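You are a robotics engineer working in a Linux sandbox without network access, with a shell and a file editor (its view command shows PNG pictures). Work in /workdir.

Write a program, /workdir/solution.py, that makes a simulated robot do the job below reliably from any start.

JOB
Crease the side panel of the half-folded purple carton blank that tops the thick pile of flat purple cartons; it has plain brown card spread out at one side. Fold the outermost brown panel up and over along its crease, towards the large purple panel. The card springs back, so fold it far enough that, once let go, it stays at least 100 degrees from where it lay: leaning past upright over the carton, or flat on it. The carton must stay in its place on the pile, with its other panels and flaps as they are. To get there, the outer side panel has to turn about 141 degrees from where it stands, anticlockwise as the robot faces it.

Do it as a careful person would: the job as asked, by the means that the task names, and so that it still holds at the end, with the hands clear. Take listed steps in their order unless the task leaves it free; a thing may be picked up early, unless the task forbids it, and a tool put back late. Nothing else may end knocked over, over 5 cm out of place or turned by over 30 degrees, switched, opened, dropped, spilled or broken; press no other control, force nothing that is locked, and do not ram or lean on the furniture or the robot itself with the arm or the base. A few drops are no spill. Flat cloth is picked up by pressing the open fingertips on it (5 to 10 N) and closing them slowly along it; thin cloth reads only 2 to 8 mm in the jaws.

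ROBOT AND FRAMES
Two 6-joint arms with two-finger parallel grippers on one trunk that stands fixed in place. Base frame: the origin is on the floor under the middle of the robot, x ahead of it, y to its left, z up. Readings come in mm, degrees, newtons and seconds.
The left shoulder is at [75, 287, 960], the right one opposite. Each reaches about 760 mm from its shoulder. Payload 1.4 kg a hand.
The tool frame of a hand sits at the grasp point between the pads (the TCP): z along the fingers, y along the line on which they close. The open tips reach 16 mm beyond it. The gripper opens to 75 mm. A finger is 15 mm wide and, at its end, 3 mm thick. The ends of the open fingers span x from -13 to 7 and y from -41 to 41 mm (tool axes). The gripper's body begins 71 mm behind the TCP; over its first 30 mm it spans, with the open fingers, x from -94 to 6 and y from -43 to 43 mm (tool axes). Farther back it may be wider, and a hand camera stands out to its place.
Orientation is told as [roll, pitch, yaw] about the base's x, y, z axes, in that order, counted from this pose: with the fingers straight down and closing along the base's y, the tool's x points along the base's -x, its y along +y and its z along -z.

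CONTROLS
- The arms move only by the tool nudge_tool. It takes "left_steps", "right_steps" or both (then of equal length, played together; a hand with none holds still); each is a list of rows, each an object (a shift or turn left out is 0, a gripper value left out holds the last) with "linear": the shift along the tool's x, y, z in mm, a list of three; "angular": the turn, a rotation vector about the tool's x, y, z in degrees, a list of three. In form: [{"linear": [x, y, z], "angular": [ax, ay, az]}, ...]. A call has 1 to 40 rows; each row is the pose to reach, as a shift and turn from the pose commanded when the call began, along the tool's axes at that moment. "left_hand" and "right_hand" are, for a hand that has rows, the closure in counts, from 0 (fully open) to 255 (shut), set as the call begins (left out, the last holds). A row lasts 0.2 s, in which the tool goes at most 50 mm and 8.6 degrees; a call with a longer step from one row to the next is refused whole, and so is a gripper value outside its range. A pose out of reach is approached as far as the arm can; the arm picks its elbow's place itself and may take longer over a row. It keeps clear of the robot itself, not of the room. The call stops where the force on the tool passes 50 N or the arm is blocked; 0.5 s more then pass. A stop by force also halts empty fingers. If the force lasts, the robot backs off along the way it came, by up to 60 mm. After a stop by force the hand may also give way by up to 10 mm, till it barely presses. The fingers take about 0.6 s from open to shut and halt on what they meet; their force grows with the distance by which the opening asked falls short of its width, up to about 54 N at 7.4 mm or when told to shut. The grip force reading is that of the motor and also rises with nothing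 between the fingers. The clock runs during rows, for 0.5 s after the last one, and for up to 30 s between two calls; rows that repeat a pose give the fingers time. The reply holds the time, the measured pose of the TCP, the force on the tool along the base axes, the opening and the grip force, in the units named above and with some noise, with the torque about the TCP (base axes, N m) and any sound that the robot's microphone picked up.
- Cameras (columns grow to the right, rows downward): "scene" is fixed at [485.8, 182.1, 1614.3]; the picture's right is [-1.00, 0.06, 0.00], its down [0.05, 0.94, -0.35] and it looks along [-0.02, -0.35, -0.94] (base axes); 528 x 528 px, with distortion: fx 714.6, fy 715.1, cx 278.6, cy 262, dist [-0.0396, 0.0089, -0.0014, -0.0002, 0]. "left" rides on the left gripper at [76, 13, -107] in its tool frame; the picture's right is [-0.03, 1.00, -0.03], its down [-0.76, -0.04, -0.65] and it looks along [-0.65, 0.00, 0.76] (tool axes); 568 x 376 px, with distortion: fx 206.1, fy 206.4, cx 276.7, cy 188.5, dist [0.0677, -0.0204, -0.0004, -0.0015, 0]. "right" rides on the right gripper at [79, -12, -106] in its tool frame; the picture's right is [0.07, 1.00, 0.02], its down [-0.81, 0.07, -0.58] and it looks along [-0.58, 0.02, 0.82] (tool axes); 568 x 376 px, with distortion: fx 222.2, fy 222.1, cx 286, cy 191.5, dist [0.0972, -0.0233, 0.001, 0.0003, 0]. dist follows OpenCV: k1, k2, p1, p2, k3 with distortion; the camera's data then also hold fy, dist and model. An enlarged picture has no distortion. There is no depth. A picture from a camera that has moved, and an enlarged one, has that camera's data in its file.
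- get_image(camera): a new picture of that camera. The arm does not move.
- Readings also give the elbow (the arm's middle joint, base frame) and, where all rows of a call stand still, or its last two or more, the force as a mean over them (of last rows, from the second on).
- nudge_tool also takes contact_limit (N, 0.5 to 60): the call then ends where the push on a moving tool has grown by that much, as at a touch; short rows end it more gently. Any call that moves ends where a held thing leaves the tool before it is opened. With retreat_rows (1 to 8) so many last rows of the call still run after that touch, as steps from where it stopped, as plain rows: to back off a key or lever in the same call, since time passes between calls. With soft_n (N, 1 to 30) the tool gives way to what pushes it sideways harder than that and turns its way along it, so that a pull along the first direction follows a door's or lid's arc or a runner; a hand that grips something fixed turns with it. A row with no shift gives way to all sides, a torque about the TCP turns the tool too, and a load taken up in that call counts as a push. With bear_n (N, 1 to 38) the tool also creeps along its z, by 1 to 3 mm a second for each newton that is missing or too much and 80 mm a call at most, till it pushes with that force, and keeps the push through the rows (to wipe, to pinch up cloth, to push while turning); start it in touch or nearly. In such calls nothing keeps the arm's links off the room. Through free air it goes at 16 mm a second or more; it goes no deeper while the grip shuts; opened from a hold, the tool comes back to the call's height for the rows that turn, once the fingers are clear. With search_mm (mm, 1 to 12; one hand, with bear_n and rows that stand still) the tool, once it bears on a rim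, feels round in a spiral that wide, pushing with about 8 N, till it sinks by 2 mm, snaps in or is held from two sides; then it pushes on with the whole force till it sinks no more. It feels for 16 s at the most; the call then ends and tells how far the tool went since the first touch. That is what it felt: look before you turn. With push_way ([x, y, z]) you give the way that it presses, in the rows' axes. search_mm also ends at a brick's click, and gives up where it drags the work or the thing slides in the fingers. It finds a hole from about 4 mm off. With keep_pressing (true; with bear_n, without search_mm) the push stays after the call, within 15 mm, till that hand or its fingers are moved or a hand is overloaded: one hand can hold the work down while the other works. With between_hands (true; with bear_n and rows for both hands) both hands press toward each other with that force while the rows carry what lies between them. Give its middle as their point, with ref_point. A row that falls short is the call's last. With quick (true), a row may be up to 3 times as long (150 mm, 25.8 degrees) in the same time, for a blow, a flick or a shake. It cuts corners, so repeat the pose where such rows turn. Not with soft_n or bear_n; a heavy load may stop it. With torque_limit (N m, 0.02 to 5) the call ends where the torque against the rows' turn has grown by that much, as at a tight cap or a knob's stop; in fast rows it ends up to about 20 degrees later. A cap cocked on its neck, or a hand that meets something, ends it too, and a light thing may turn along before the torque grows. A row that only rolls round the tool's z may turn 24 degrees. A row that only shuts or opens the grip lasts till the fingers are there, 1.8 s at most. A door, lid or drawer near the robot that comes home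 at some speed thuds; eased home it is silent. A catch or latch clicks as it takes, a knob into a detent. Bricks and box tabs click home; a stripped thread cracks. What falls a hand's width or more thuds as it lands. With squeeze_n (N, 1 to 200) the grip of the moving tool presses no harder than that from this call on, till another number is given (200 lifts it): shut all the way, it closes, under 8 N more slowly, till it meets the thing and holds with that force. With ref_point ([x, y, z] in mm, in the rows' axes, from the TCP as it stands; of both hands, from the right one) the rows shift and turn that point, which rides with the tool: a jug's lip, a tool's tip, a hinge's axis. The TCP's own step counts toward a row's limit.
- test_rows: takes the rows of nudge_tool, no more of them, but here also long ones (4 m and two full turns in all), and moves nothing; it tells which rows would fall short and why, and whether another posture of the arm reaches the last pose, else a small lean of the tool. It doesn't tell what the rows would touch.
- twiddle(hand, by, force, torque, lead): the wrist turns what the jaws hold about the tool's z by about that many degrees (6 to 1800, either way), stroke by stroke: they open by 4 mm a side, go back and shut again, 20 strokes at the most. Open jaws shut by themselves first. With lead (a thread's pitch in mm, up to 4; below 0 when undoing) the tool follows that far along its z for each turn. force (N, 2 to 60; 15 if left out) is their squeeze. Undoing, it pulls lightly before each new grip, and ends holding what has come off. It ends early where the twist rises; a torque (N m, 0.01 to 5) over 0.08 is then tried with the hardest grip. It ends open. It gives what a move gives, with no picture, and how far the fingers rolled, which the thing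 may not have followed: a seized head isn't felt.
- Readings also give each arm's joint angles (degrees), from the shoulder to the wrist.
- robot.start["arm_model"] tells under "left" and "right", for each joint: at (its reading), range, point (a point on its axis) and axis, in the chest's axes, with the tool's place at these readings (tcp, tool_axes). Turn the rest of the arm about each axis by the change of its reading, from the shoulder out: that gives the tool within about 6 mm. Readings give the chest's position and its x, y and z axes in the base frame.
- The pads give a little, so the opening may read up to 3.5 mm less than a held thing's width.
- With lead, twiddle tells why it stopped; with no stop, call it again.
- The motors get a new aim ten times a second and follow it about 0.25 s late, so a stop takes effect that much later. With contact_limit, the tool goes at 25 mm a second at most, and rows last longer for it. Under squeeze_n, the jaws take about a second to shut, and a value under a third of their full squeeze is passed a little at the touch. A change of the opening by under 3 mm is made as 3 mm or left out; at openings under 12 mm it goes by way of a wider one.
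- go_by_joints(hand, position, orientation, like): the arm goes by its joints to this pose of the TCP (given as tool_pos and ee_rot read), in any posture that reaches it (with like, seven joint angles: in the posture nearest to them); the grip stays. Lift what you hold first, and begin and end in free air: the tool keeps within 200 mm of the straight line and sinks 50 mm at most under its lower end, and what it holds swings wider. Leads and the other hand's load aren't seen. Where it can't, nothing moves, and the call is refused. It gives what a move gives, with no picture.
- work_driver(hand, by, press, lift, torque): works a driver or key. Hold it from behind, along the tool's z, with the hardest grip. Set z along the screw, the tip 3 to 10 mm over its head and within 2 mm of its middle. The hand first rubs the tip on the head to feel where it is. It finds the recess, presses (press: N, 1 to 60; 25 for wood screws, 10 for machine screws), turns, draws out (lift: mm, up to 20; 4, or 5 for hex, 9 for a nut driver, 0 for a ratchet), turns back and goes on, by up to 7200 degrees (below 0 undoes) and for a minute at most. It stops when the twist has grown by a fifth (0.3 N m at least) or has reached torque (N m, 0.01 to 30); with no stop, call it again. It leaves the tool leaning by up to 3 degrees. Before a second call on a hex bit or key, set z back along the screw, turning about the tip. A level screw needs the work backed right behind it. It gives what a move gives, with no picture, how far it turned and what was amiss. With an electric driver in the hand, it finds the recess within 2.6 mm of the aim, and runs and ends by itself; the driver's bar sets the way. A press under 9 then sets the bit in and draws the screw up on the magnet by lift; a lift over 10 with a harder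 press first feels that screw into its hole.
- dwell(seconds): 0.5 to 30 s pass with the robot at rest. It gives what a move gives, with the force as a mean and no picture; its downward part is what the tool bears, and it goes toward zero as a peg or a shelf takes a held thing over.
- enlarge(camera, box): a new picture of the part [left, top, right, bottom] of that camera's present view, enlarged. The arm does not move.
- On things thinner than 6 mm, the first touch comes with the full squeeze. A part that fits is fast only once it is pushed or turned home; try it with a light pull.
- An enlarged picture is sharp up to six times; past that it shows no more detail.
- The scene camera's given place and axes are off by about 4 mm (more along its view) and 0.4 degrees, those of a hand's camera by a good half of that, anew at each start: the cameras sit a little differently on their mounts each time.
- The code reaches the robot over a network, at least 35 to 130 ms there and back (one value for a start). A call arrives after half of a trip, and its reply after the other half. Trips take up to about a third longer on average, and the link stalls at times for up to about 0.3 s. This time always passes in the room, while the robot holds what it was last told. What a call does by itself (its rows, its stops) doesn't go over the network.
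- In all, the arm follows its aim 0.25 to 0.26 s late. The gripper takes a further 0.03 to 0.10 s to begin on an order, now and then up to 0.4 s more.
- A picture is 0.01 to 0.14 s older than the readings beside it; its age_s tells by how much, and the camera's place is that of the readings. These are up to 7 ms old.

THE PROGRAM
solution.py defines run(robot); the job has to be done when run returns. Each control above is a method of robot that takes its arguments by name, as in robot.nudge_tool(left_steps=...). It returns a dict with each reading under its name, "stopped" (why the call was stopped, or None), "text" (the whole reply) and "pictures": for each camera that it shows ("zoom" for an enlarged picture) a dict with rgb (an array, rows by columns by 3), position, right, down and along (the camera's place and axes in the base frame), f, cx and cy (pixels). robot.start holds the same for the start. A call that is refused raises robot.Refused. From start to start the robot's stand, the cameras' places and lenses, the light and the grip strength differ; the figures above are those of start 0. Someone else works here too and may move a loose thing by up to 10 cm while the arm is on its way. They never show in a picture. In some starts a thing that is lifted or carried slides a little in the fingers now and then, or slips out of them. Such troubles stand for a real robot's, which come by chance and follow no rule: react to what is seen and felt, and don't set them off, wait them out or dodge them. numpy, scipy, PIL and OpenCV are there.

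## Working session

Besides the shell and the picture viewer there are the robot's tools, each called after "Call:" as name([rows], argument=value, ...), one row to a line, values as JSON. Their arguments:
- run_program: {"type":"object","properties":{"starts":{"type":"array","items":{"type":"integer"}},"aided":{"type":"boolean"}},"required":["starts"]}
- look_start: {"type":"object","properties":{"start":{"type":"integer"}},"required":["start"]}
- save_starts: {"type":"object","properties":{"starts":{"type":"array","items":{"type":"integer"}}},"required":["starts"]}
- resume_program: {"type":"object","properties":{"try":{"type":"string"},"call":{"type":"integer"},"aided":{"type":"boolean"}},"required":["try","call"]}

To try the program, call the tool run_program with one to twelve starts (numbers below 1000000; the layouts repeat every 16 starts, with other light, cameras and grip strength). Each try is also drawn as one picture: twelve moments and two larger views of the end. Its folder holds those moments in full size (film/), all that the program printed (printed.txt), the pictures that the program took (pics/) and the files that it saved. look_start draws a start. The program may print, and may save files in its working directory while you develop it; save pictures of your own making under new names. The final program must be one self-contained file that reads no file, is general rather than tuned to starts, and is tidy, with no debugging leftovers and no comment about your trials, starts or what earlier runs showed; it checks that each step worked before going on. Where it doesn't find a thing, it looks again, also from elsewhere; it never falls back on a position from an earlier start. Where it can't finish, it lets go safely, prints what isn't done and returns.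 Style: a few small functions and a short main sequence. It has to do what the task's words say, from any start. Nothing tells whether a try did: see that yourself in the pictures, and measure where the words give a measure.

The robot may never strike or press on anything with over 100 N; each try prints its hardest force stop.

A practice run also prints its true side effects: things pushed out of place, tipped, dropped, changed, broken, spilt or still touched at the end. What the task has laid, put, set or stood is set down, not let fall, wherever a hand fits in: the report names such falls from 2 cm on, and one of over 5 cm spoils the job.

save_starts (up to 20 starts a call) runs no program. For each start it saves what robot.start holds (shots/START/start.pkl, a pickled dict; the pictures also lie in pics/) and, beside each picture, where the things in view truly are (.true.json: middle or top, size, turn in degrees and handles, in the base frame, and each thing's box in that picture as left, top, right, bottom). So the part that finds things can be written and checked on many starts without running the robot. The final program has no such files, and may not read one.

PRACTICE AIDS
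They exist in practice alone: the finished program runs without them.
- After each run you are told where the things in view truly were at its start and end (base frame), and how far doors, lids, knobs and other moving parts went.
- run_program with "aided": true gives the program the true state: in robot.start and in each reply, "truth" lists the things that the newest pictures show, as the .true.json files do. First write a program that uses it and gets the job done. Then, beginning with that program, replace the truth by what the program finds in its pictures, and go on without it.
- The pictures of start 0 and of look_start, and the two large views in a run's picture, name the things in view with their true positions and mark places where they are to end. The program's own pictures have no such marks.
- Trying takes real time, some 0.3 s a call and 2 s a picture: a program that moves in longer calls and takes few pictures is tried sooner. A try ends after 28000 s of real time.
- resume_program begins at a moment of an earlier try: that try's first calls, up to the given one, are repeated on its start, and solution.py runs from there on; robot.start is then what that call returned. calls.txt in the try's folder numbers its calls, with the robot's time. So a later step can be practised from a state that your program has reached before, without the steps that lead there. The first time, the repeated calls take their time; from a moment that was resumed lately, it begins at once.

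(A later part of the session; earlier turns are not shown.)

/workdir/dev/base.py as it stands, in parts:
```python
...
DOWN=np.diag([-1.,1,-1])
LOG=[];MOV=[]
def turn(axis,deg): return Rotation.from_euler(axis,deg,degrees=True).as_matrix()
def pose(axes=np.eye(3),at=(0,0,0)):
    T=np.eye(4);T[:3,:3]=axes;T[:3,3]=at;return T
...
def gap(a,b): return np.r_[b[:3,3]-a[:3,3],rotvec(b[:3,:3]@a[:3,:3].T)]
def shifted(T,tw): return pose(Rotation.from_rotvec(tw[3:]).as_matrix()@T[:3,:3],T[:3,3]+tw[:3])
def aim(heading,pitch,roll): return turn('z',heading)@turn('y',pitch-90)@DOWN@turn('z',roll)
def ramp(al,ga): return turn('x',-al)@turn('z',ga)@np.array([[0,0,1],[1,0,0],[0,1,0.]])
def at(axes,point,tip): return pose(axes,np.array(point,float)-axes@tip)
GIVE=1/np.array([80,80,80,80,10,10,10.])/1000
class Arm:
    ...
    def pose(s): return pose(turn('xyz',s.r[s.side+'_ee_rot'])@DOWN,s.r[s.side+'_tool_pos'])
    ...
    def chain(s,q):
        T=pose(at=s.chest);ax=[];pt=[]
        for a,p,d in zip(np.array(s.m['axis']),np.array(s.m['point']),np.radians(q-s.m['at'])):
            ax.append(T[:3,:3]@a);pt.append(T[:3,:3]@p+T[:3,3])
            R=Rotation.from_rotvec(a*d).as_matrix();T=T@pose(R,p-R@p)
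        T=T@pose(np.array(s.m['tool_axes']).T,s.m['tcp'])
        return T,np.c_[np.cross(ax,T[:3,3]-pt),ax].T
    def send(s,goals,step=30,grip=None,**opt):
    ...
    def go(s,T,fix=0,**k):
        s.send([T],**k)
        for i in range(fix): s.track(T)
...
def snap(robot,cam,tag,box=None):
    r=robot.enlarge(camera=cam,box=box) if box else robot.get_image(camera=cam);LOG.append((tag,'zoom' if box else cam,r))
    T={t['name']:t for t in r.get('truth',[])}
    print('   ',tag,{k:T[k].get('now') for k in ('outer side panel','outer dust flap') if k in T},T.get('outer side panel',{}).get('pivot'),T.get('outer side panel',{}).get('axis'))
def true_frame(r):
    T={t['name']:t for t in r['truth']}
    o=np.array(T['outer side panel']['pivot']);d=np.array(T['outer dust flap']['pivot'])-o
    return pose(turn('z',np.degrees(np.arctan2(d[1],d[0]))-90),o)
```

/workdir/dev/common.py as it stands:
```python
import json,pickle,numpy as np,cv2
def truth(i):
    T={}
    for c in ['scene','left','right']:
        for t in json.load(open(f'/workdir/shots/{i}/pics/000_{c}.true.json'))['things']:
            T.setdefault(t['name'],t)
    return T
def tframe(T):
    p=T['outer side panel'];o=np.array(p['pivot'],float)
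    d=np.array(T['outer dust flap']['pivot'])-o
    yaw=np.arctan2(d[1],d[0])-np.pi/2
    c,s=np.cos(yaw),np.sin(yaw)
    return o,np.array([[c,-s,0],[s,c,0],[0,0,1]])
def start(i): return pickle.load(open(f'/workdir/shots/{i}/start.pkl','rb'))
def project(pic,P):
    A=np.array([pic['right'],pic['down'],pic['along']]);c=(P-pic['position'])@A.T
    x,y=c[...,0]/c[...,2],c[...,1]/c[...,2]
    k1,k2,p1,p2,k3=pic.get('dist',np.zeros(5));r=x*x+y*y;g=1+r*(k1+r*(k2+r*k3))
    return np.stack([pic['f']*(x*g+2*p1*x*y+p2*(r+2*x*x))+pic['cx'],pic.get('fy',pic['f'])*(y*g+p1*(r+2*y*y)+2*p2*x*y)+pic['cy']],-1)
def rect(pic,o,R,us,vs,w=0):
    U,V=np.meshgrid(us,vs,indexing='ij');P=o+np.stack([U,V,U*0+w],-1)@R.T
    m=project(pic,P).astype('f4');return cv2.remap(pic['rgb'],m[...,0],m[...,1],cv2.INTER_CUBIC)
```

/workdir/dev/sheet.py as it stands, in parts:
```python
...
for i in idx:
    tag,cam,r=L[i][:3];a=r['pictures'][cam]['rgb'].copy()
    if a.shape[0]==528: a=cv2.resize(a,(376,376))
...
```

View /workdir/pics/a.png

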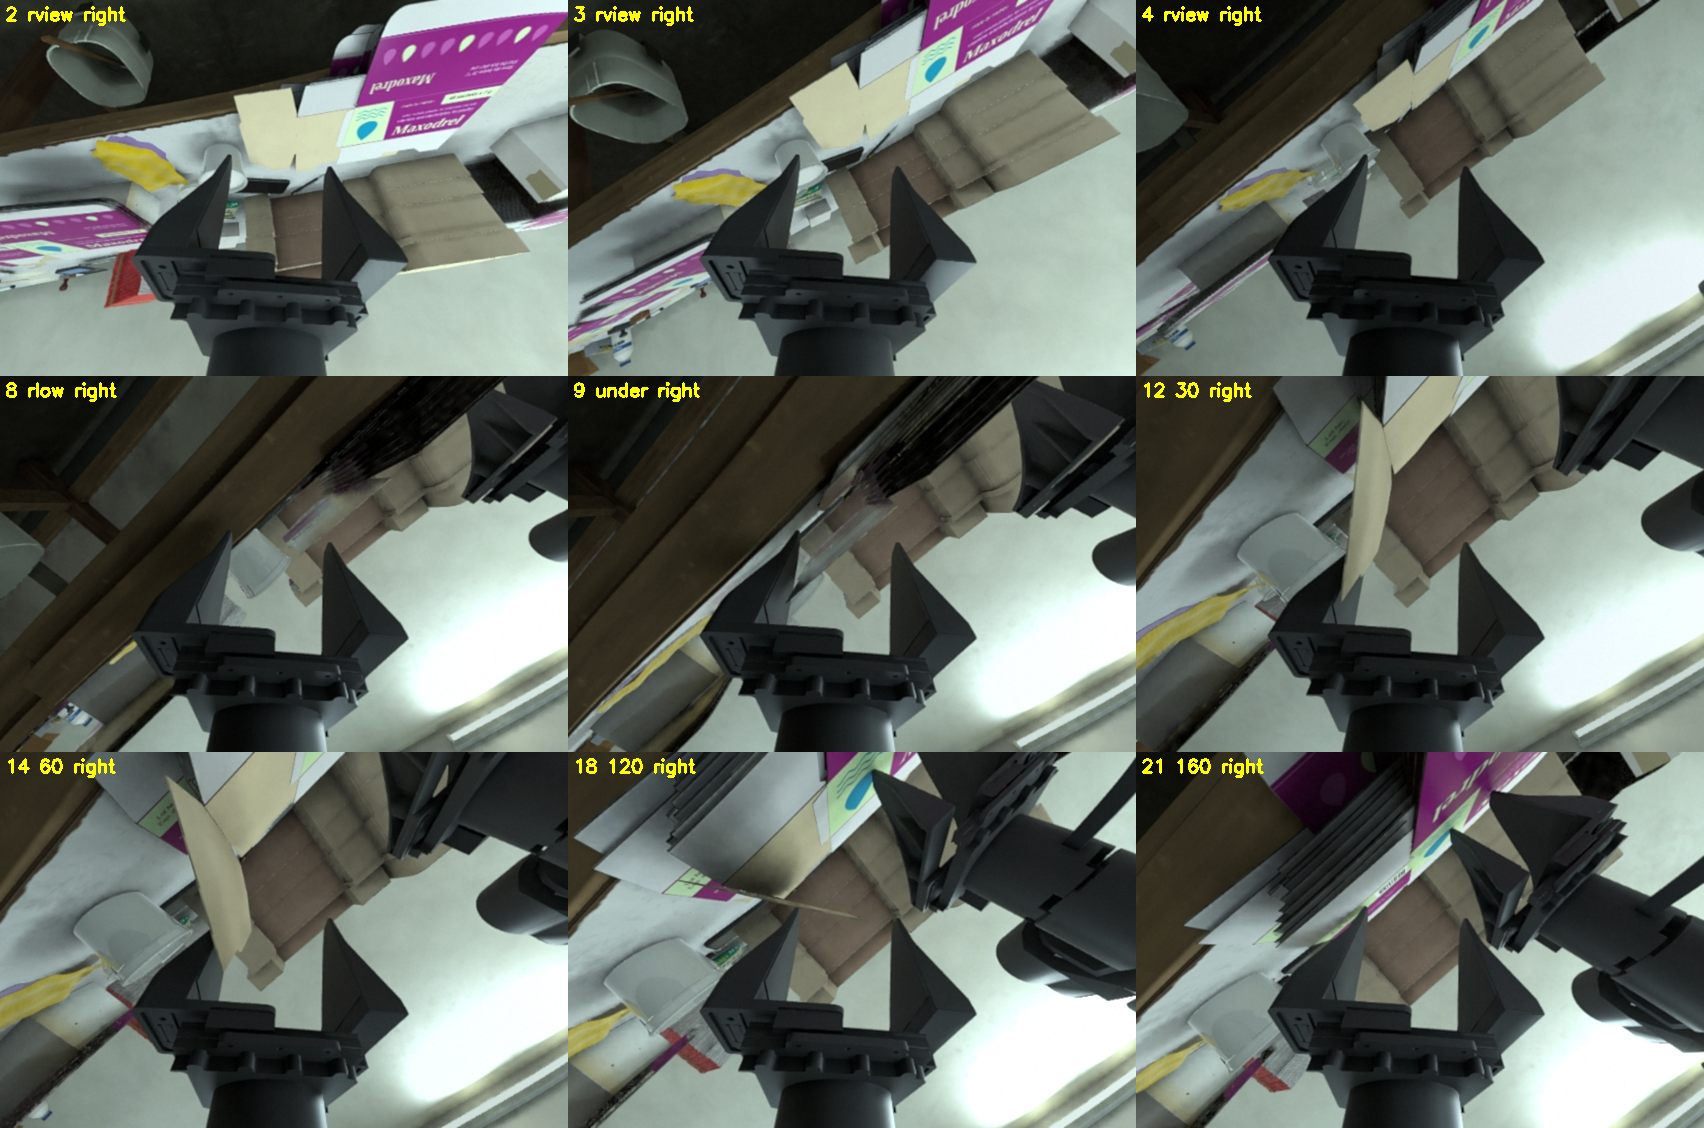

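```bash
cd /workdir/dev; cat > r4.py <<'E'
from common import *
from PIL import Image
L=pickle.load(open('../runs/005_start5/log.pkl','rb'))
o,R=tframe(truth(5));S=3
us=np.arange(180,-140,-1/S);vs=np.arange(350,-120,-1/S)
a=rect(L[0][2]['pictures']['zoom'],o,R,us,vs);b=rect(L[1][2]['pictures']['zoom'],o,R,us,vs)
m=cv2.erode((b.sum(2)>0).astype('u1'),np.ones((9,9)))>0
a[m]=b[m]
c=a.copy()
for u in range(-140,180,20): cv2.line(c,(0,(180-u)*S),(2000,(180-u)*S),(0,255,255) if u else (255,0,0),1);cv2.putText(a,str(u),(0,(180-u)*S),0,.45,(255,0,0),1);cv2.putText(c,str(u),(0,(180-u)*S),0,.45,(255,0,0),1)
for v in range(-120,350,20): cv2.line(c,((350-v)*S,0),((350-v)*S,2000),(0,255,255) if v else (255,0,0),1);cv2.putText(a,str(v),((350-v)*S,12),0,.45,(255,0,0),1);cv2.putText(c,str(v),((350-v)*S,12),0,.45,(255,0,0),1)
Image.fromarray(cv2.addWeighted(a,.65,c,.35,0)).save('/workdir/pics/a.png')
E
python3 r4.py
```

```text
(no output)
```

View /workdir/pics/a.png

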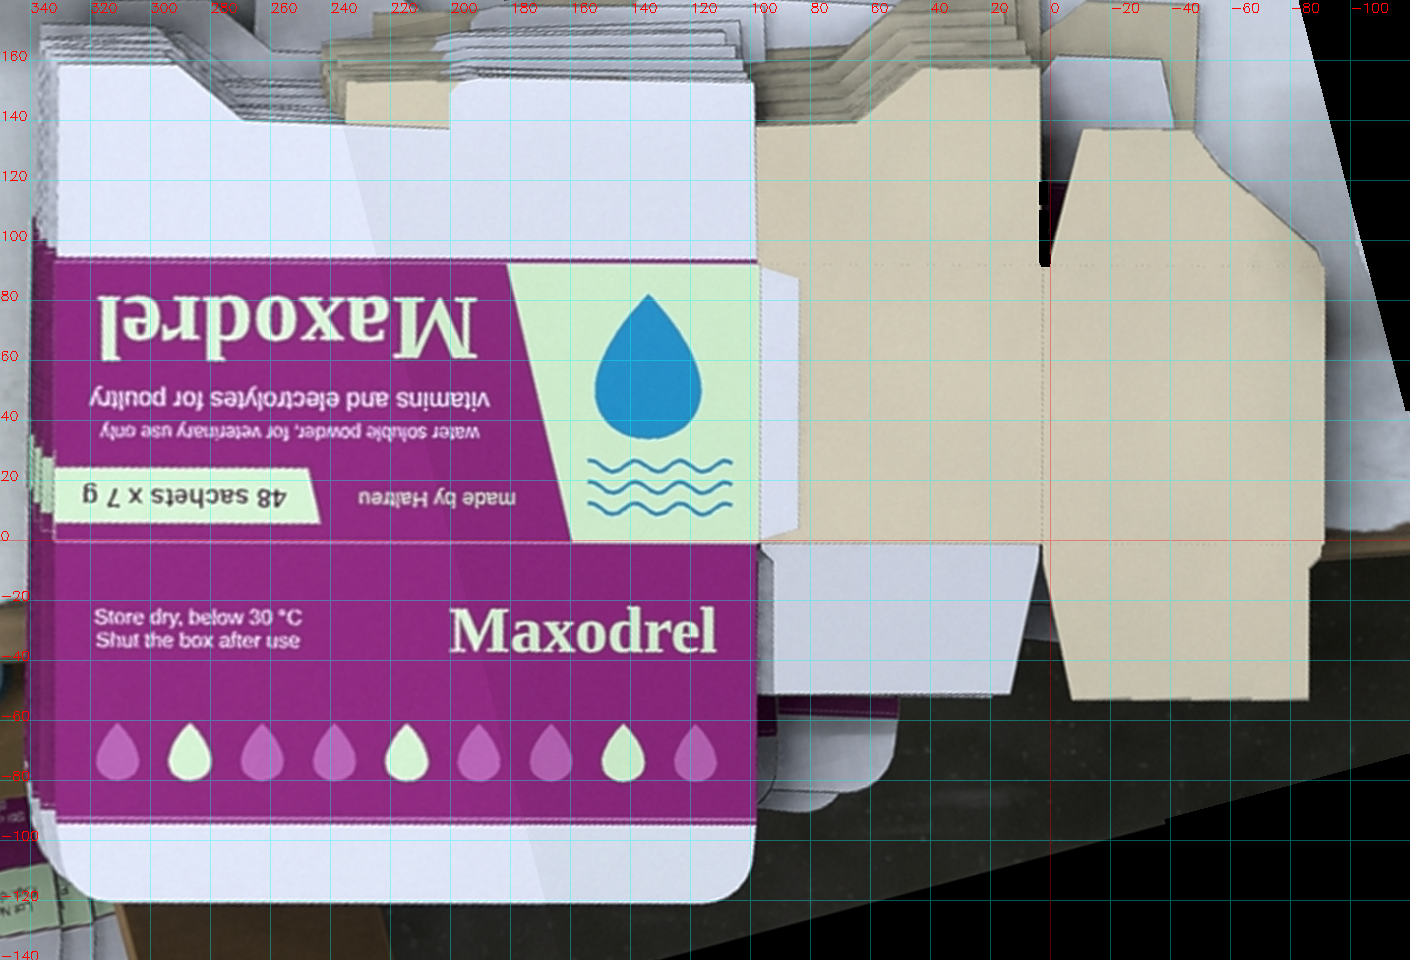

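```bash
cd /workdir/dev; cat > vis.py <<'E'
import cv2
import numpy as np
from scipy.optimize import least_squares
from scipy.spatial.transform import Rotation
from base import turn,pose,gap,shifted,rotvec

LEAF = [(0, 0), (-8, -0.5), (-52, -10), (-52, -89), (-8, -89), (-2, -94), (93, -94),
        (98, -92), (125, -59), (138, -50), (138, -14), (93, -2.5)]
BACK = [(0, 0), (158, 1), (158, 40), (140, 62), (139, 95), (93, 95), (88, 81), (5, 81)]
PRINT = [(-94, 94.5), (0, 94.5), (0, 157), (95, 178.5), (95, 328), (-94, 328)]
PATCH = [(0, 94), (93, 94), (93, 178), (0, 157)]
LABEL = [(7, 328), (7, 241), (25, 244), (25, 328)]
DROP = [(83, 131), (64, 117), (50, 113), (38, 119), (34, 131), (38, 143), (50, 149),
        (64, 145), (83, 131)]
BROWN, PURPLE, GREEN, BLUE = (2, 16), (45, -18), (-14, 12), (-8, -35)


def carry(frame, points):
    return np.asarray(points, float) @ frame[:3, :3].T + frame[:3, 3]


def project(picture, points):
    axes = np.array([picture["right"], picture["down"], picture["along"]])
    local = (points - picture["position"]) @ axes.T
    x, y = (np.clip(local[..., i] / np.maximum(local[..., 2], 1), -1.7, 1.7) for i in (0, 1))
    k1, k2, p1, p2, k3 = picture.get("dist", np.zeros(5))
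    r = np.minimum(x * x + y * y, 3)
    gain = 1 + r * (k1 + r * (k2 + r * k3))
    column = x * gain + 2 * p1 * x * y + p2 * (r + 2 * x * x)
    row = y * gain + 2 * p2 * x * y + p1 * (r + 2 * y * y)
    return np.stack([picture["f"] * column + picture["cx"],
                     picture.get("fy", picture["f"]) * row + picture["cy"]], -1)


def sample(picture, pixels):
    if "lab" not in picture:
        picture["lab"] = cv2.cvtColor(cv2.GaussianBlur(np.float32(picture["rgb"]) / 255, (0, 0), 0.8), cv2.COLOR_RGB2Lab)
    return cv2.remap(picture["lab"], np.float32(pixels), None, cv2.INTER_LINEAR, borderValue=(np.nan,) * 3)


def grid(us, vs):
    return np.stack(np.meshgrid(us, vs, [0.0]), -1)[:, :, 0]


def match_colours(picture, height):
    cell, corner = 4, np.array([-112, -112])
    pattern = np.zeros((84, 68, 2), np.float32)
    for shape, colour in ((LEAF, BROWN), (BACK, BROWN), (PRINT, PURPLE), (PATCH, GREEN), (DROP, BLUE)):
        cv2.fillPoly(pattern, [np.int32(np.round((shape - corner) / cell))], colour)
    pattern = np.tanh(pattern / 25)
    points = grid(np.arange(-400, 400, cell), np.arange(-560, 560, cell))
    best = (-1, None)
    for yaw in range(-36, 37, 3):
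        plane = pose(turn("z", yaw), (600, 50, height))
        hues = sample(picture, project(picture, carry(plane, points)))[..., 1:]
        scores = cv2.matchTemplate(np.tanh(np.nan_to_num(hues) / 25), pattern, cv2.TM_CCOEFF_NORMED)
        _, score, _, (i, j) = cv2.minMaxLoc(np.where(scores < 0.999, scores, 0))
        if score > best[0]:
            best = (score, plane @ pose(at=points[j, i] - [*corner, 0]))
    return best


def edge_points(*lines):
    points, ways = [], []
    for line in lines:
        corners = np.c_[line, np.zeros(len(line))]
        for a, b in zip(corners, corners[1:]):
            length = np.linalg.norm(b - a)
            count = int(length / 5)
            points += [a + (b - a) * (k + 0.5) / count for k in range(count)]
            ways += [(b - a) / length] * count
    return np.array(points), np.array(ways)


def edge_contrast(picture, frame, edges, reach):
    points, ways = edges
    pixels = project(picture, carry(frame, points))
    along = project(picture, carry(frame, points + ways)) - pixels
    normals = along[:, ::-1] * [1, -1] / (np.linalg.norm(along, axis=1, keepdims=True) + 1e-9)
    offsets = np.arange(-reach - 1, reach + 1.1, 0.5)
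    colours = sample(picture, pixels[:, None] + normals[:, None] * offsets[:, None])
    contrast = np.linalg.norm((colours[:, 4:] - colours[:, :-4]) * [0.4, 1, 1], axis=2)
    return pixels, normals, offsets[2:-2], contrast


def fit_edges(picture, frame, edges, tilt_weight):
    start = frame
    for reach in (12, 8, 5, 3, 3):
        pixels, normals, offsets, contrast = edge_contrast(picture, frame, edges, reach)
        seen = np.isfinite(contrast).all(1)
        contrast = np.nan_to_num(contrast)
        offset = offsets[np.argmax(contrast * np.exp(-0.5 * (offsets / reach) ** 2), 1)]
        clear = seen & (contrast.max(1) > 3)
        found = pixels + normals * offset[:, None]

        def misfit(twist):
            moved = project(picture, carry(shifted(start, twist), edges[0]))
            return np.r_[((moved - found) * normals).sum(1)[clear], tilt_weight * twist[3:5], 0.01 * twist]

        fit = least_squares(misfit, gap(start, frame), loss="cauchy", f_scale=reach / 4, x_scale=[1, 1, 1, 0.005, 0.005, 0.005])
        frame = shifted(start, fit.x)
    return frame, (clear & (abs(offset) <= 1)).sum() / max(seen.sum(), 1), seen.mean()

ALL = edge_points(LEAF, PRINT[-1:] + PRINT[:-1], LABEL, DROP)
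BODY = edge_points(PRINT[-1:] + PRINT[:-1], LABEL, DROP)
def draw(picture, frame, edges=ALL, col=(255,0,0), a=None):
    a = picture["rgb"].copy() if a is None else a
    for p in project(picture, carry(frame, edges[0])): cv2.circle(a, tuple(np.int32(np.round(p))), 1, col, -1)
    return a
E
cat > r5.py <<'E'
from common import truth,tframe,start
from vis import *
import time
np.set_printoptions(suppress=True,precision=1)
for i in range(20):
    o,R=tframe(truth(i));T=pose(R,o);pic=start(i)['pictures']['scene'];t=time.time()
    s,F=match_colours(pic,800);e0=gap(T,F)
    G,q,seen=fit_edges(pic,F,ALL,2000);e=gap(T,G)
    H,q2,_=fit_edges(pic,F,BODY,2000);e2=gap(T,H)
    print(i,round(s,2),e0[:3],np.degrees(e0[5:]),'|',round(q,2),round(seen,2),e[:3],np.degrees(e[3:]),'|',round(q2,2),e2[:3],np.degrees(e2[5:]),round(time.time()-t,2))
E
python3 r5.py
cd ..; cat dev/base.py > solution.py; cat >> solution.py <<'E'
def run(robot):
    C=true_frame(robot.start)
    L,R=Arm(robot,'left'),Arm(robot,'right')
    LT=np.array([7,0,16.]);RT=np.array([0,-39,16.])
    L.go(pose(aim(25,70,0),(330,400,980)));R.go(pose(aim(-25,70,0),(330,-400,980)))
    snap(robot,'scene','aside')
    hp=(C@[45,165,0,1]);A=aim(np.degrees(np.arctan2(hp[1]-300,hp[0]-60)-np.arctan2(C[1,0],C[0,0])),50,0)
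    R.go(C@at(aim(25,50,20),(-35,-70,110),RT));snap(robot,'right','v1')
    R.go(C@at(aim(25,35,35),(-30,-70,80),RT));snap(robot,'right','v2')
    R.go(C@at(aim(27,28,50),(-30,-60,55),RT));snap(robot,'right','v3')
    R.go(C@at(ramp(38,30),(-30,-50,50),RT));snap(robot,'right','v4')
    R.go(C@at(ramp(38,35),(-10,0,55),RT));snap(robot,'right','v5')
    R.go(C@at(ramp(38,30),(-30,-80,60),RT))
    L.go(C@at(A,(-40,140,110),LT),grip=100);snap(robot,'left','lview')
    L.go(C@at(A,(45,165,20),LT),fix=1)
    above=L.cmd
    J=L.chain(L.q)[1];tw=J@(GIVE*(J.T@[0,0,-1,0,0,0]))
    for k in (2,4,6,8):
        L.send([shifted(above,tw*k)]*6,step=6);print('mean',L.r.get('left_mean force'))
    def where():
        T={t['name']:t for t in robot.get_image(camera='right')['truth']};print('CREEP',np.array(T['outer side panel']['pivot'])-C[:3,3],L.r['left_tool_pos'])
    where();L.r=robot.dwell(seconds=25);print('mean',L.r.get('left_mean force'));where()
    L.send([shifted(above,-tw*2)],step=10);where()
    pickle.dump(LOG,open('log.pkl','wb'));pickle.dump((robot.start,MOV),open('mov.pkl','wb'))
import builtins
_f=open('out.txt','w')
def print(*a): builtins.print(*a,file=_f,flush=True)
E
```

```text
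0 0.9 [7.2 3.  4. ] [1.4] | 1.0 0.7 [3.4 4.3 3.6] [ 0. -0. -0.] | 1.0 [3.1 4.4 4.8] [-0.1] 0.32
1 0.88 [ 5.4 10.1 -9. ] [0.7] | 1.0 0.92 [ 0.1  7.5 -1.2] [-0.   0.   0.3] | 1.0 [ 1.1  7.7 -2.8] [0.4] 0.22
2 0.92 [ 2. -3.  1.] [-1.9] | 1.0 1.0 [ 4.4  0.5 -3. ] [-0.  -0.  -0.4] | 1.0 [ 5.1  1.8 -5.6] [-0.4] 0.22
3 0.74 [-7.5 -2.1 10. ] [-1.1] | 0.86 1.0 [-1.5 -0.3 -4.1] [ 0.  0. -0.] | 0.8 [ 1.1 -0.2 -7.7] [0.2] 0.22
4 0.85 [ 6. -6.  8.] [-0.7] | 0.85 1.0 [ 6.1 -4.3  7.1] [-0.  -0.  -0.3] | 0.82 [ 7.  -4.1  6.2] [-0.2] 0.23
5 0.93 [ 0.4  4.9 -5. ] [0.4] | 1.0 1.0 [-1.6  2.9  0.7] [-0.  -0.  -0.1] | 1.0 [-1.6  4.  -2.1] [-0.1] 0.22
6 0.93 [0.5 1.3 1. ] [-0.4] | 1.0 0.85 [-0.7  0.5  1.8] [-0.  -0.   0.2] | 1.0 [-0.6  0.5  0.9] [0.2] 0.21
7 0.9 [-4.7  4.1 10. ] [-1.5] | 1.0 0.99 [0.7 4.1 1.5] [-0.  -0.   0.1] | 1.0 [ 1.4  4.5 -0.5] [0.2] 0.23
8 0.51 [-2. -3.  0.] [1.9] | 0.38 1.0 [-3.1 -1.  -3.5] [-0.  -0.   0.1] | 0.26 [-23.4 -10.   43.8] [1.8] 0.24
9 0.93 [ 1.  6. -5.] [0.3] | 1.0 0.96 [-3.8  3.5 10. ] [ 0.  -0.   0.2] | 1.0 [-3.7  3.4 10.6] [0.2] 0.22
10 0.85 [-5.8 -3.  -6. ] [-1.2] | 0.99 0.66 [-4.7 -2.2 -3. ] [0.  0.  0.3] | 1.0 [-5.2 -2.1  0.1] [0.] 0.22
11 0.91 [1.8 2.8 2. ] [0.3] | 1.0 0.74 [ 1.7  4.2 -3.2] [ 0.  -0.  -0.2] | 1.0 [ 2.2  4.1 -2.5] [-0.] 0.22
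12 0.67 [-4.1 -4.6  2. ] [0.5] | 0.7 0.98 [  0.9  -4.8 -11. ] [-0.  -0.   0.4] | 0.57 [  4.1  -5.  -14.2] [0.7] 0.23
13 0.9 [8. 5. 2.] [1.2] | 1.0 1.0 [2.5 7.2 1.3] [ 0.  0. -0.] | 1.0 [ 4.2  7.7 -1.4] [0.1] 0.22
14 0.91 [ 3.  1. -1.] [0.] | 0.93 1.0 [-1.4 -0.1  4.2] [-0.  -0.   0.3] | 0.94 [0.2 1.3 0.8] [0.3] 0.2
15 0.92 [-1.3 -1.6  1. ] [1.1] | 0.89 1.0 [-5.   1.2 -2.4] [ 0. -0.  0.] | 0.84 [-3.6  2.  -4.4] [0.2] 0.2
16 0.84 [ 1.3 -6.7  4. ] [-1.6] | 0.9 0.98 [ 4.6 -4.9 -4.7] [-0. -0. -0.] | 0.87 [ 5.9 -4.7 -8.1] [0.] 0.21
17 0.87 [10.  -2.7 -9. ] [0.7] | 1.0 1.0 [ 3.  -2.1  1.6] [-0. -0.  0.] | 1.0 [ 3.9 -1.7 -0.5] [0.1] 0.21
18 0.92 [ 12.3 -13.3   1. ] [1.1] | 1.0 1.0 [  7.7 -10.5   0.9] [-0. -0.  0.] | 1.0 [ 8.5 -8.6 -3.1] [0.1] 0.21
19 0.81 [-10.8   2.5  10. ] [-1.1] | 0.91 1.0 [-8.1  3.3  1.1] [-0.   0.   0.4] | 0.87 [-5.7  3.7 -3.8] [0.5] 0.21
```

Call:
run_program(starts=[1,3,8,10], aided=true)

```text
start 1: the program ran to its end; ended at 61 s after 27 calls; force stops 0; side effects: none; picture: runs/006_start1/film.png
truly, at the start (base frame, mm): outer side panel middle [700.0, 46.0, 807.0], turned to -0.5 degrees (shut 0.0, open 180.0); tuck flap middle [538.0, 298.0, 808.0], turned to -0.0 degrees (shut 0.0, open 90.0); lid panel middle [598.0, 301.0, 809.0], turned to 0.4 degrees (shut 0.0, open -90.0); outer dust flap middle [629.0, 43.0, 807.0], turned to -0.0 degrees (shut 0.0, open 90.0); glue tab middle [695.0, 181.0, 809.0], turned to -0.0 degrees (shut 0.0, open 90.0); carton blank middle [694.0, 210.0, 808.0], turned -88.0 degrees; glued carton middle [643.0, 256.0, 773.0], turned -121.0 degrees; glued carton middle [643.0, 266.0, 771.0], turned -125.0 degrees
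truly, at the end (base frame, mm): outer side panel middle [704.0, 46.0, 807.0], turned to -1.3 degrees (shut 0.0, open 180.0); glued carton middle [665.0, 256.0, 806.0], turned -87.0 degrees; glued carton middle [666.0, 262.0, 804.0], turned -88.0 degrees; glued carton middle [668.0, 258.0, 802.0], turned -87.0 degrees; glued carton middle [668.0, 267.0, 799.0], turned -88.0 degrees; glued carton middle [673.0, 260.0, 797.0], turned -87.0 degrees; glued carton middle [669.0, 270.0, 794.0], turned -88.0 degrees; glued carton middle [677.0, 263.0, 792.0], turned -86.0 degrees; carton blank middle [697.0, 210.0, 808.0], turned -88.0 degrees; glued carton middle [672.0, 275.0, 790.0], turned -89.0 degrees; front panel middle [693.0, 304.0, 809.0], turned to 180.0 degrees (shut 180.0, open 0.0); glued carton middle [682.0, 267.0, 787.0], turned -86.0 degrees; glued carton middle [643.0, 256.0, 773.0], turned -121.0 degrees; glued carton middle [643.0, 266.0, 771.0], turned -125.0 degrees; glued carton middle [666.0, 285.0, 783.0], turned -89.0 degrees; glued carton middle [670.0, 286.0, 778.0], turned -92.0 degrees
truly, parts that move: outer side panel turns from 0 (shut) to 180 (open) degrees: -0.5 at the start, -1.3 to -0.5 on the way, -1.3 at the end; tuck flap turns from 0 (shut) to 90 (open) degrees: -0 at the start, -0 to -0 on the way, -0 at the end; lid panel turns from 0 (shut) to -90 (open) degrees: 0.4 at the start, 0.4 to 0.4 on the way, 0.4 at the end; outer dust flap turns from 0 (shut) to 90 (open) degrees: -0 at the start, -0 to -0 on the way, -0 at the end; glue tab turns from 0 (shut) to 90 (open) degrees: -0 at the start, -0 to -0 on the way, -0 at the end; front panel turns from 180 (shut) to 0 (open) degrees: 180 at the start, 180 to 180 on the way,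 180 at the end; tuck flap turns from 0 (shut) to 90 (open) degrees: -0 at the start, -0 to -0 on the way, -0 at the end; tuck flap turns from 0 (shut) to 90 (open) degrees: 0 at the start, 0 to 0 on the way, 0 at the end

start 3: the program ran to its end; ended at 58 s after 27 calls; force stops 0; side effects: none; picture: runs/006_start3/film.png
truly, at the start (base frame, mm): outer side panel middle [603.0, -71.0, 789.0], turned to -0.5 degrees (shut 0.0, open 180.0); tuck flap middle [488.0, 206.0, 790.0], turned to -0.0 degrees (shut 0.0, open 90.0); lid panel middle [547.0, 198.0, 790.0], turned to 0.4 degrees (shut 0.0, open -90.0); outer dust flap middle [532.0, -62.0, 789.0], turned to -0.0 degrees (shut 0.0, open 90.0); carton blank middle [626.0, 91.0, 790.0], turned -98.0 degrees; glue tab middle [622.0, 62.0, 790.0], turned to -0.0 degrees (shut 0.0, open 90.0); glued carton middle [603.0, 143.0, 788.0], turned -98.0 degrees; glue tub middle [596.0, -219.0, 786.0], turned -58.0 degrees; front panel middle [639.0, 185.0, 790.0], turned to 180.0 degrees (shut 180.0, open 0.0); glued carton middle [604.0, 148.0, 786.0], turned -98.0 degrees; glued carton middle [606.0, 144.0, 783.0], turned -97.0 degrees; glued carton middle [608.0, 153.0, 781.0], turned -99.0 degrees; glued carton middle [611.0, 145.0, 778.0], turned -97.0 degrees; glued carton middle [609.0, 156.0, 776.0], turned -98.0 degrees; glued carton middle [602.0, 164.0, 755.0], turned -126.0 degrees; glued carton middle [603.0, 173.0, 752.0], turned -130.0 degrees
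truly, at the end (base frame, mm): outer side panel middle [607.0, -72.0, 788.0], turned to -1.3 degrees (shut 0.0, open 180.0); glued carton middle [605.0, 142.0, 788.0], turned -97.0 degrees; glued carton middle [606.0, 147.0, 786.0], turned -98.0 degrees; glued carton middle [608.0, 143.0, 783.0], turned -97.0 degrees; glued carton middle [610.0, 152.0, 781.0], turned -99.0 degrees; glued carton middle [613.0, 145.0, 778.0], turned -97.0 degrees; glued carton middle [611.0, 155.0, 776.0], turned -98.0 degrees; carton blank middle [629.0, 90.0, 789.0], turned -98.0 degrees; glued carton middle [618.0, 147.0, 774.0], turned -96.0 degrees; front panel middle [641.0, 184.0, 790.0], turned to 180.0 degrees (shut 180.0, open 0.0); glued carton middle [615.0, 159.0, 771.0], turned -99.0 degrees; glued carton middle [623.0, 150.0, 769.0], turned -96.0 degrees; glued carton middle [613.0, 166.0, 767.0], turned -98.0 degrees; glued carton middle [602.0, 164.0, 755.0], turned -126.0 degrees; glued carton middle [618.0, 159.0, 762.0], turned -96.0 degrees; outer dust flap middle [536.0, -63.0, 788.0], turned to -0.0 degrees (shut 0.0, open 90.0)
truly, parts that move: outer side panel turns from 0 (shut) to 180 (open) degrees: -0.5 at the start, -1.3 to -0.5 on the way, -1.3 at the end; tuck flap turns from 0 (shut) to 90 (open) degrees: -0 at the start, -0 to -0 on the way, -0 at the end; lid panel turns from 0 (shut) to -90 (open) degrees: 0.4 at the start, 0.4 to 0.4 on the way, 0.4 at the end; outer dust flap turns from 0 (shut) to 90 (open) degrees: -0 at the start, -0 to -0 on the way, -0 at the end; glue tab turns from 0 (shut) to 90 (open) degrees: -0 at the start, -0 to -0 on the way, -0 at the end; front panel turns from 180 (shut) to 0 (open) degrees: 180 at the start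, 180 to 180 on the way, 180 at the end; tuck flap turns from 0 (shut) to 90 (open) degrees: -0 at the start, -0 to -0 on the way, -0 at the end; tuck flap turns from 0 (shut) to 90 (open) degrees: 0 at the start, 0 to 0 on the way, 0 at the end

start 8: the program ran to its end; ended at 58 s after 27 calls; force stops 0; side effects: none; picture: runs/006_start8/film.png
truly, at the start (base frame, mm): outer side panel middle [607.0, 1.0, 799.0], turned to -0.5 degrees (shut 0.0, open 180.0); tuck flap middle [463.0, 264.0, 800.0], turned to -0.0 degrees (shut 0.0, open 90.0); lid panel middle [523.0, 262.0, 800.0], turned to 0.4 degrees (shut 0.0, open -90.0); outer dust flap middle [535.0, 2.0, 799.0], turned to -0.0 degrees (shut 0.0, open 90.0); glue tab middle [611.0, 135.0, 800.0], turned to -0.0 degrees (shut 0.0, open 90.0); carton blank middle [612.0, 165.0, 800.0], turned -92.0 degrees; glued carton middle [584.0, 213.0, 798.0], turned -92.0 degrees; glued carton middle [585.0, 219.0, 796.0], turned -93.0 degrees; front panel middle [615.0, 259.0, 800.0], turned to 180.0 degrees (shut 180.0, open 0.0); glued carton middle [587.0, 215.0, 793.0], turned -91.0 degrees; glued carton middle [588.0, 224.0, 791.0], turned -93.0 degrees; glued carton middle [592.0, 217.0, 789.0], turned -91.0 degrees; glued carton middle [589.0, 227.0, 786.0], turned -92.0 degrees; glued carton middle [597.0, 219.0, 784.0], turned -90.0 degrees; glued carton middle [593.0, 231.0, 781.0], turned -93.0 degrees; glued carton middle [602.0, 223.0, 779.0], turned -90.0 degrees
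truly, at the end (base frame, mm): outer side panel middle [608.0, 0.0, 798.0], turned to -1.3 degrees (shut 0.0, open 180.0); glued carton middle [584.0, 213.0, 798.0], turned -92.0 degrees; glued carton middle [586.0, 218.0, 796.0], turned -92.0 degrees; glued carton middle [587.0, 215.0, 793.0], turned -91.0 degrees; glued carton middle [589.0, 224.0, 791.0], turned -93.0 degrees; glued carton middle [592.0, 216.0, 789.0], turned -91.0 degrees; glued carton middle [590.0, 226.0, 786.0], turned -92.0 degrees; glued carton middle [597.0, 219.0, 784.0], turned -90.0 degrees; glued carton middle [594.0, 230.0, 781.0], turned -93.0 degrees; front panel middle [616.0, 258.0, 800.0], turned to 180.0 degrees (shut 180.0, open 0.0); glued carton middle [603.0, 223.0, 779.0], turned -90.0 degrees; carton blank middle [613.0, 164.0, 800.0], turned -92.0 degrees; glued carton middle [598.0, 233.0, 774.0], turned -93.0 degrees; glued carton middle [606.0, 227.0, 772.0], turned -90.0 degrees; glued carton middle [607.0, 218.0, 770.0], turned -89.0 degrees; glued carton middle [615.0, 215.0, 767.0], turned -91.0 degrees
truly, parts that move: outer side panel turns from 0 (shut) to 180 (open) degrees: -0.5 at the start, -1.3 to -0.5 on the way, -1.3 at the end; tuck flap turns from 0 (shut) to 90 (open) degrees: -0 at the start, -0 to -0 on the way, -0 at the end; lid panel turns from 0 (shut) to -90 (open) degrees: 0.4 at the start, 0.4 to 0.4 on the way, 0.4 at the end; outer dust flap turns from 0 (shut) to 90 (open) degrees: -0 at the start, -0 to -0 on the way, -0 at the end; glue tab turns from 0 (shut) to 90 (open) degrees: -0 at the start, -0 to -0 on the way, -0 at the end; front panel turns from 180 (shut) to 0 (open) degrees: 180 at the start, 180 to 180 on the way, 180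 at the end; tuck flap turns from 0 (shut) to 90 (open) degrees: -0 at the start, -0 to -0 on the way, -0 at the end; tuck flap turns from 0 (shut) to 90 (open) degrees: 0 at the start, 0 to 0 on the way, 0 at the end

start 10: the program ran to its end; ended at 59 s after 27 calls; force stops 0; side effects: none; picture: runs/006_start10/film.png
truly, at the start (base frame, mm): outer side panel middle [650.0, -12.0, 805.0], turned to -0.5 degrees (shut 0.0, open 180.0); tuck flap middle [506.0, 251.0, 806.0], turned to -0.0 degrees (shut 0.0, open 90.0); lid panel middle [565.0, 249.0, 806.0], turned to 0.4 degrees (shut 0.0, open -90.0); outer dust flap middle [578.0, -10.0, 805.0], turned to -0.0 degrees (shut 0.0, open 90.0); glue tab middle [654.0, 123.0, 806.0], turned to -0.0 degrees (shut 0.0, open 90.0); carton blank middle [655.0, 152.0, 806.0], turned -92.0 degrees; glued carton middle [626.0, 201.0, 804.0], turned -92.0 degrees; front panel middle [658.0, 246.0, 806.0], turned to 180.0 degrees (shut 180.0, open 0.0); glued carton middle [627.0, 206.0, 802.0], turned -92.0 degrees; glued carton middle [629.0, 203.0, 799.0], turned -91.0 degrees; glued carton middle [631.0, 211.0, 797.0], turned -93.0 degrees; glued carton middle [635.0, 204.0, 795.0], turned -91.0 degrees; glued carton middle [632.0, 214.0, 792.0], turned -92.0 degrees; glued carton middle [636.0, 218.0, 787.0], turned -93.0 degrees; glued carton middle [640.0, 207.0, 790.0], turned -90.0 degrees; glued carton middle [640.0, 220.0, 780.0], turned -93.0 degrees
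truly, at the end (base frame, mm): outer side panel middle [651.0, -12.0, 804.0], turned to -1.3 degrees (shut 0.0, open 180.0); glued carton middle [627.0, 201.0, 804.0], turned -92.0 degrees; glued carton middle [628.0, 206.0, 802.0], turned -92.0 degrees; glued carton middle [630.0, 202.0, 799.0], turned -91.0 degrees; glued carton middle [631.0, 211.0, 797.0], turned -93.0 degrees; glued carton middle [635.0, 204.0, 794.0], turned -91.0 degrees; carton blank middle [657.0, 152.0, 805.0], turned -92.0 degrees; glued carton middle [632.0, 214.0, 792.0], turned -92.0 degrees; front panel middle [660.0, 246.0, 806.0], turned to 180.0 degrees (shut 180.0, open 0.0); glued carton middle [640.0, 207.0, 790.0], turned -90.0 degrees; glued carton middle [636.0, 218.0, 787.0], turned -93.0 degrees; glued carton middle [645.0, 210.0, 785.0], turned -90.0 degrees; glued carton middle [640.0, 220.0, 780.0], turned -93.0 degrees; glued carton middle [648.0, 214.0, 778.0], turned -90.0 degrees; glued carton middle [650.0, 205.0, 776.0], turned -89.0 degrees; glue tab middle [656.0, 122.0, 806.0], turned to -0.2 degrees (shut 0.0, open 90.0)
truly, parts that move: outer side panel turns from 0 (shut) to 180 (open) degrees: -0.5 at the start, -1.3 to -0.5 on the way, -1.3 at the end; tuck flap turns from 0 (shut) to 90 (open) degrees: -0 at the start, -0 to -0 on the way, -0 at the end; lid panel turns from 0 (shut) to -90 (open) degrees: 0.4 at the start, 0.4 to 0.4 on the way, 0.4 at the end; outer dust flap turns from 0 (shut) to 90 (open) degrees: -0 at the start, -0 to -0 on the way, -0 at the end; glue tab turns from 0 (shut) to 90 (open) degrees: -0 at the start, -0.2 to -0 on the way, -0.2 at the end; front panel turns from 180 (shut) to 0 (open) degrees: 180 at the start,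 180 to 180 on the way, 180 at the end; outer side panel turns from 0 (shut) to 180 (open) degrees: -0.5 at the start, -0.5 to -0.5 on the way, -0.5 at the end; tuck flap turns from 0 (shut) to 90 (open) degrees: -0 at the start, -0 to -0 on the way, -0 at the end
```

```bash
cd /workdir/dev; cat > r6.py <<'E'
from common import truth,tframe,start
from vis import *
from base import DOWN
import pickle,sys
from PIL import Image
np.set_printoptions(suppress=True,precision=1)
tiles=[]
for i in (1,3,8,10):
    o,R=tframe(truth(i));T=pose(R,o)
    for tag,cam,r in pickle.load(open(f'../runs/006_start{i}/log.pkl','rb')):
        pic=r['pictures'][cam]
        s,F=match_colours(pic,o[2])
        G,q,seen=fit_edges(pic,F,ALL,2000 if cam=='scene' else 5)
        if cam=='scene': print(i,tag,round(s,2),round(q,2),round(seen,2),gap(T,G)[:3]);
        else:
            tool=pose(turn('xyz',r[cam+'_ee_rot'])@DOWN,r[cam+'_tool_pos'])@pose(at=[0,-39,16] if cam=='right' else [7,0,16])
            true=T@np.linalg.inv(G)@tool;e=gap(tool,true)
            print(i,tag,round(s,2),round(q,2),round(seen,2),'tip true-read',e[:3],np.degrees(e[3:]))
        if tag in('aside','v1','v3'):
            a=draw(pic,G);b=np.zeros((376,568,3),'u1')
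            if cam=='scene': a=cv2.resize(a,(376,376))
            b[:,:a.shape[1]]=a;tiles.append(b)
Image.fromarray(np.vstack([np.hstack(tiles[k:k+3]) for k in range(0,len(tiles),3)])).save('/workdir/pics/a.png')
E
python3 r6.py; for i in 1 3 8 10; do grep -E "mean|CREEP" ../runs/006_start$i/out.txt | tr '\n' ' '; echo; grep -o "^[lr].*lag \[[^]]*\]" ../runs/006_start$i/out.txt | sed 's/.*lag//' | tr -s ' ' | tr '\n' ' '; echo; done
```

```text
1 aside 0.88 1.0 0.92 [ 0.1  7.6 -1.3]
mean [-2.59, -0.25, 0.79] mean [-5.22, 0.21, 2.83] mean [0.01, 0.06, 5.34] mean [-0.97, -0.42, 7.32] CREEP [ 2.  0. -2.] [678.4, 258.0, 825.0] mean [-1.11, -0.12, 7.37] CREEP [ 2.  0. -2.] [678.5, 258.0, 825.0] CREEP [3. 0. 0.] [689.2, 257.2, 836.8] 
 [-0.8 0.6 1.8]  [-3.5 2. -1.6]  [-16.9 -29.3 3.6]  [-21.7 -27.5 -7.1]  [-18.7 -29.1 -4.8]  [-16.5 -30.9 -0.9]  [-16.9 -34.7 7.2]  [-21. -26.9 -4.8]  [-3.6 1.8 3. ]  [-0.1 -0.4 8.2]  [ 0.1 -1.7 7.7]  [ 2.3 -0.6 8.1]  [ 9.5 -1.5 21.2]  [19.2 -2.9 35.5]  [28.9 -2.9 49.9]  [ -5.5 -0.5 -16.3] 
mean [-1.98, 0.28, 1.39] mean [0.05, -0.46, 1.32] mean [1.15, -0.66, 3.59] mean [-4.59, 1.19, 6.04] CREEP [ 1. -1. -1.] [612.9, 144.0, 799.0] mean [-4.31, 1.03, 5.7] CREEP [ 1. -1. -1.] [613.0, 144.0, 799.0] CREEP [ 3. -1.  0.] [633.7, 138.4, 824.1] 
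 [-1. 0. 0.7]  [0. 0.3 2.2]  [-2.8 -0.9 1.8]  [-1. 2. -5.1]  [0.9 1.4 6.4]  [ 2.2 -0. 4.5]  [ 0.3 -2.1 5.9]  [ 0.2 1.8 -4.4]  [-3.2 3. 1.3]  [-4.1 -0. 3. ]  [-1.2 -0.8 5.1]  [ 3.1 -2.3 9.9]  [ 3.4 -2.4 9.6]  [10.1 -4.2 19.4]  [19.6 -7.1 33. ]  [ -6.2 0.4 -14. ] 
mean [-2.54, 0.09, 1.47] mean [-5.79, 0.53, 2.7] mean [-3.41, 0.22, 4.9] mean [-2.8, 0.53, 7.53] CREEP [-1.  0. -1.] [601.6, 213.6, 821.3] mean [-2.83, 0.25, 7.38] CREEP [-1.  0. -1.] [601.6, 213.5, 821.3] CREEP [1. 0. 0.] [612.6, 213.3, 831.6] 
 [ 0.8 -0.4 -0.2]  [-0.7 0.2 1.1]  [-1.3 -1.3 3.7]  [-1.7 1.5 -6.6]  [1.4 1.8 9.2]  [2. 0.6 6.4]  [ 0.5 -3.2 5.8]  [ 0. 1.8 -4.8]  [-3.5 2.5 1.5]  [-2.5 -0.7 4.1]  [-3.4 -0.7 2.4]  [ 3.6 -1.9 8.4]  [10.9 -2.9 17.4]  [19.7 -4.5 29.4]  [29.1 -6.2 41. ]  [ -7. 1. -14.1] 
mean [1.83, -0.75, 1.37] mean [-3.45, 0.14, 1.17] mean [-6.68, 0.78, 2.32] mean [-8.03, 0.97, 5.22] CREEP [0. 0. 0.] [637.6, 203.1, 813.0] mean [-6.9, 0.87, 4.88] CREEP [0. 0. 0.] [637.7, 203.1, 813.1] CREEP [1. 0. 0.] [661.3, 199.4, 844.8] 
 [-0.9 -0.3 2.7]  [-3.8 1.3 -0.9]  [ 0.2 -1.9 4.9]  [-0.5 0.1 -6.5]  [1.4 1. 6.3]  [ 1.7 -0.5 6.5]  [ 0.5 -2.2 4.7]  [ 2.1 1.7 -4.2]  [-5. 3.6 0.8]  [-6.5 0.7 0.7]  [-1.8 -0.4 4.8]  [ 3. -1.4 9.7]  [ 2.9 -1.4 8.3]  [ 8.6 -2.3 17. ]  [18. -3.7 31.3]  [ -4.6 0.3 -12.3] Traceback (most recent call last):
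  File "/workdir/dev/r6.py", line 16, in <module>
    tool=pose(turn('xyz',r[cam+'_ee_rot'])@DOWN,r[cam+'_tool_pos'])@pose(at=[0,-39,16] if cam=='right' else [7,0,16])
                         ~^^^^^^^^^^^^^^^
KeyError: 'right_ee_rot'
```

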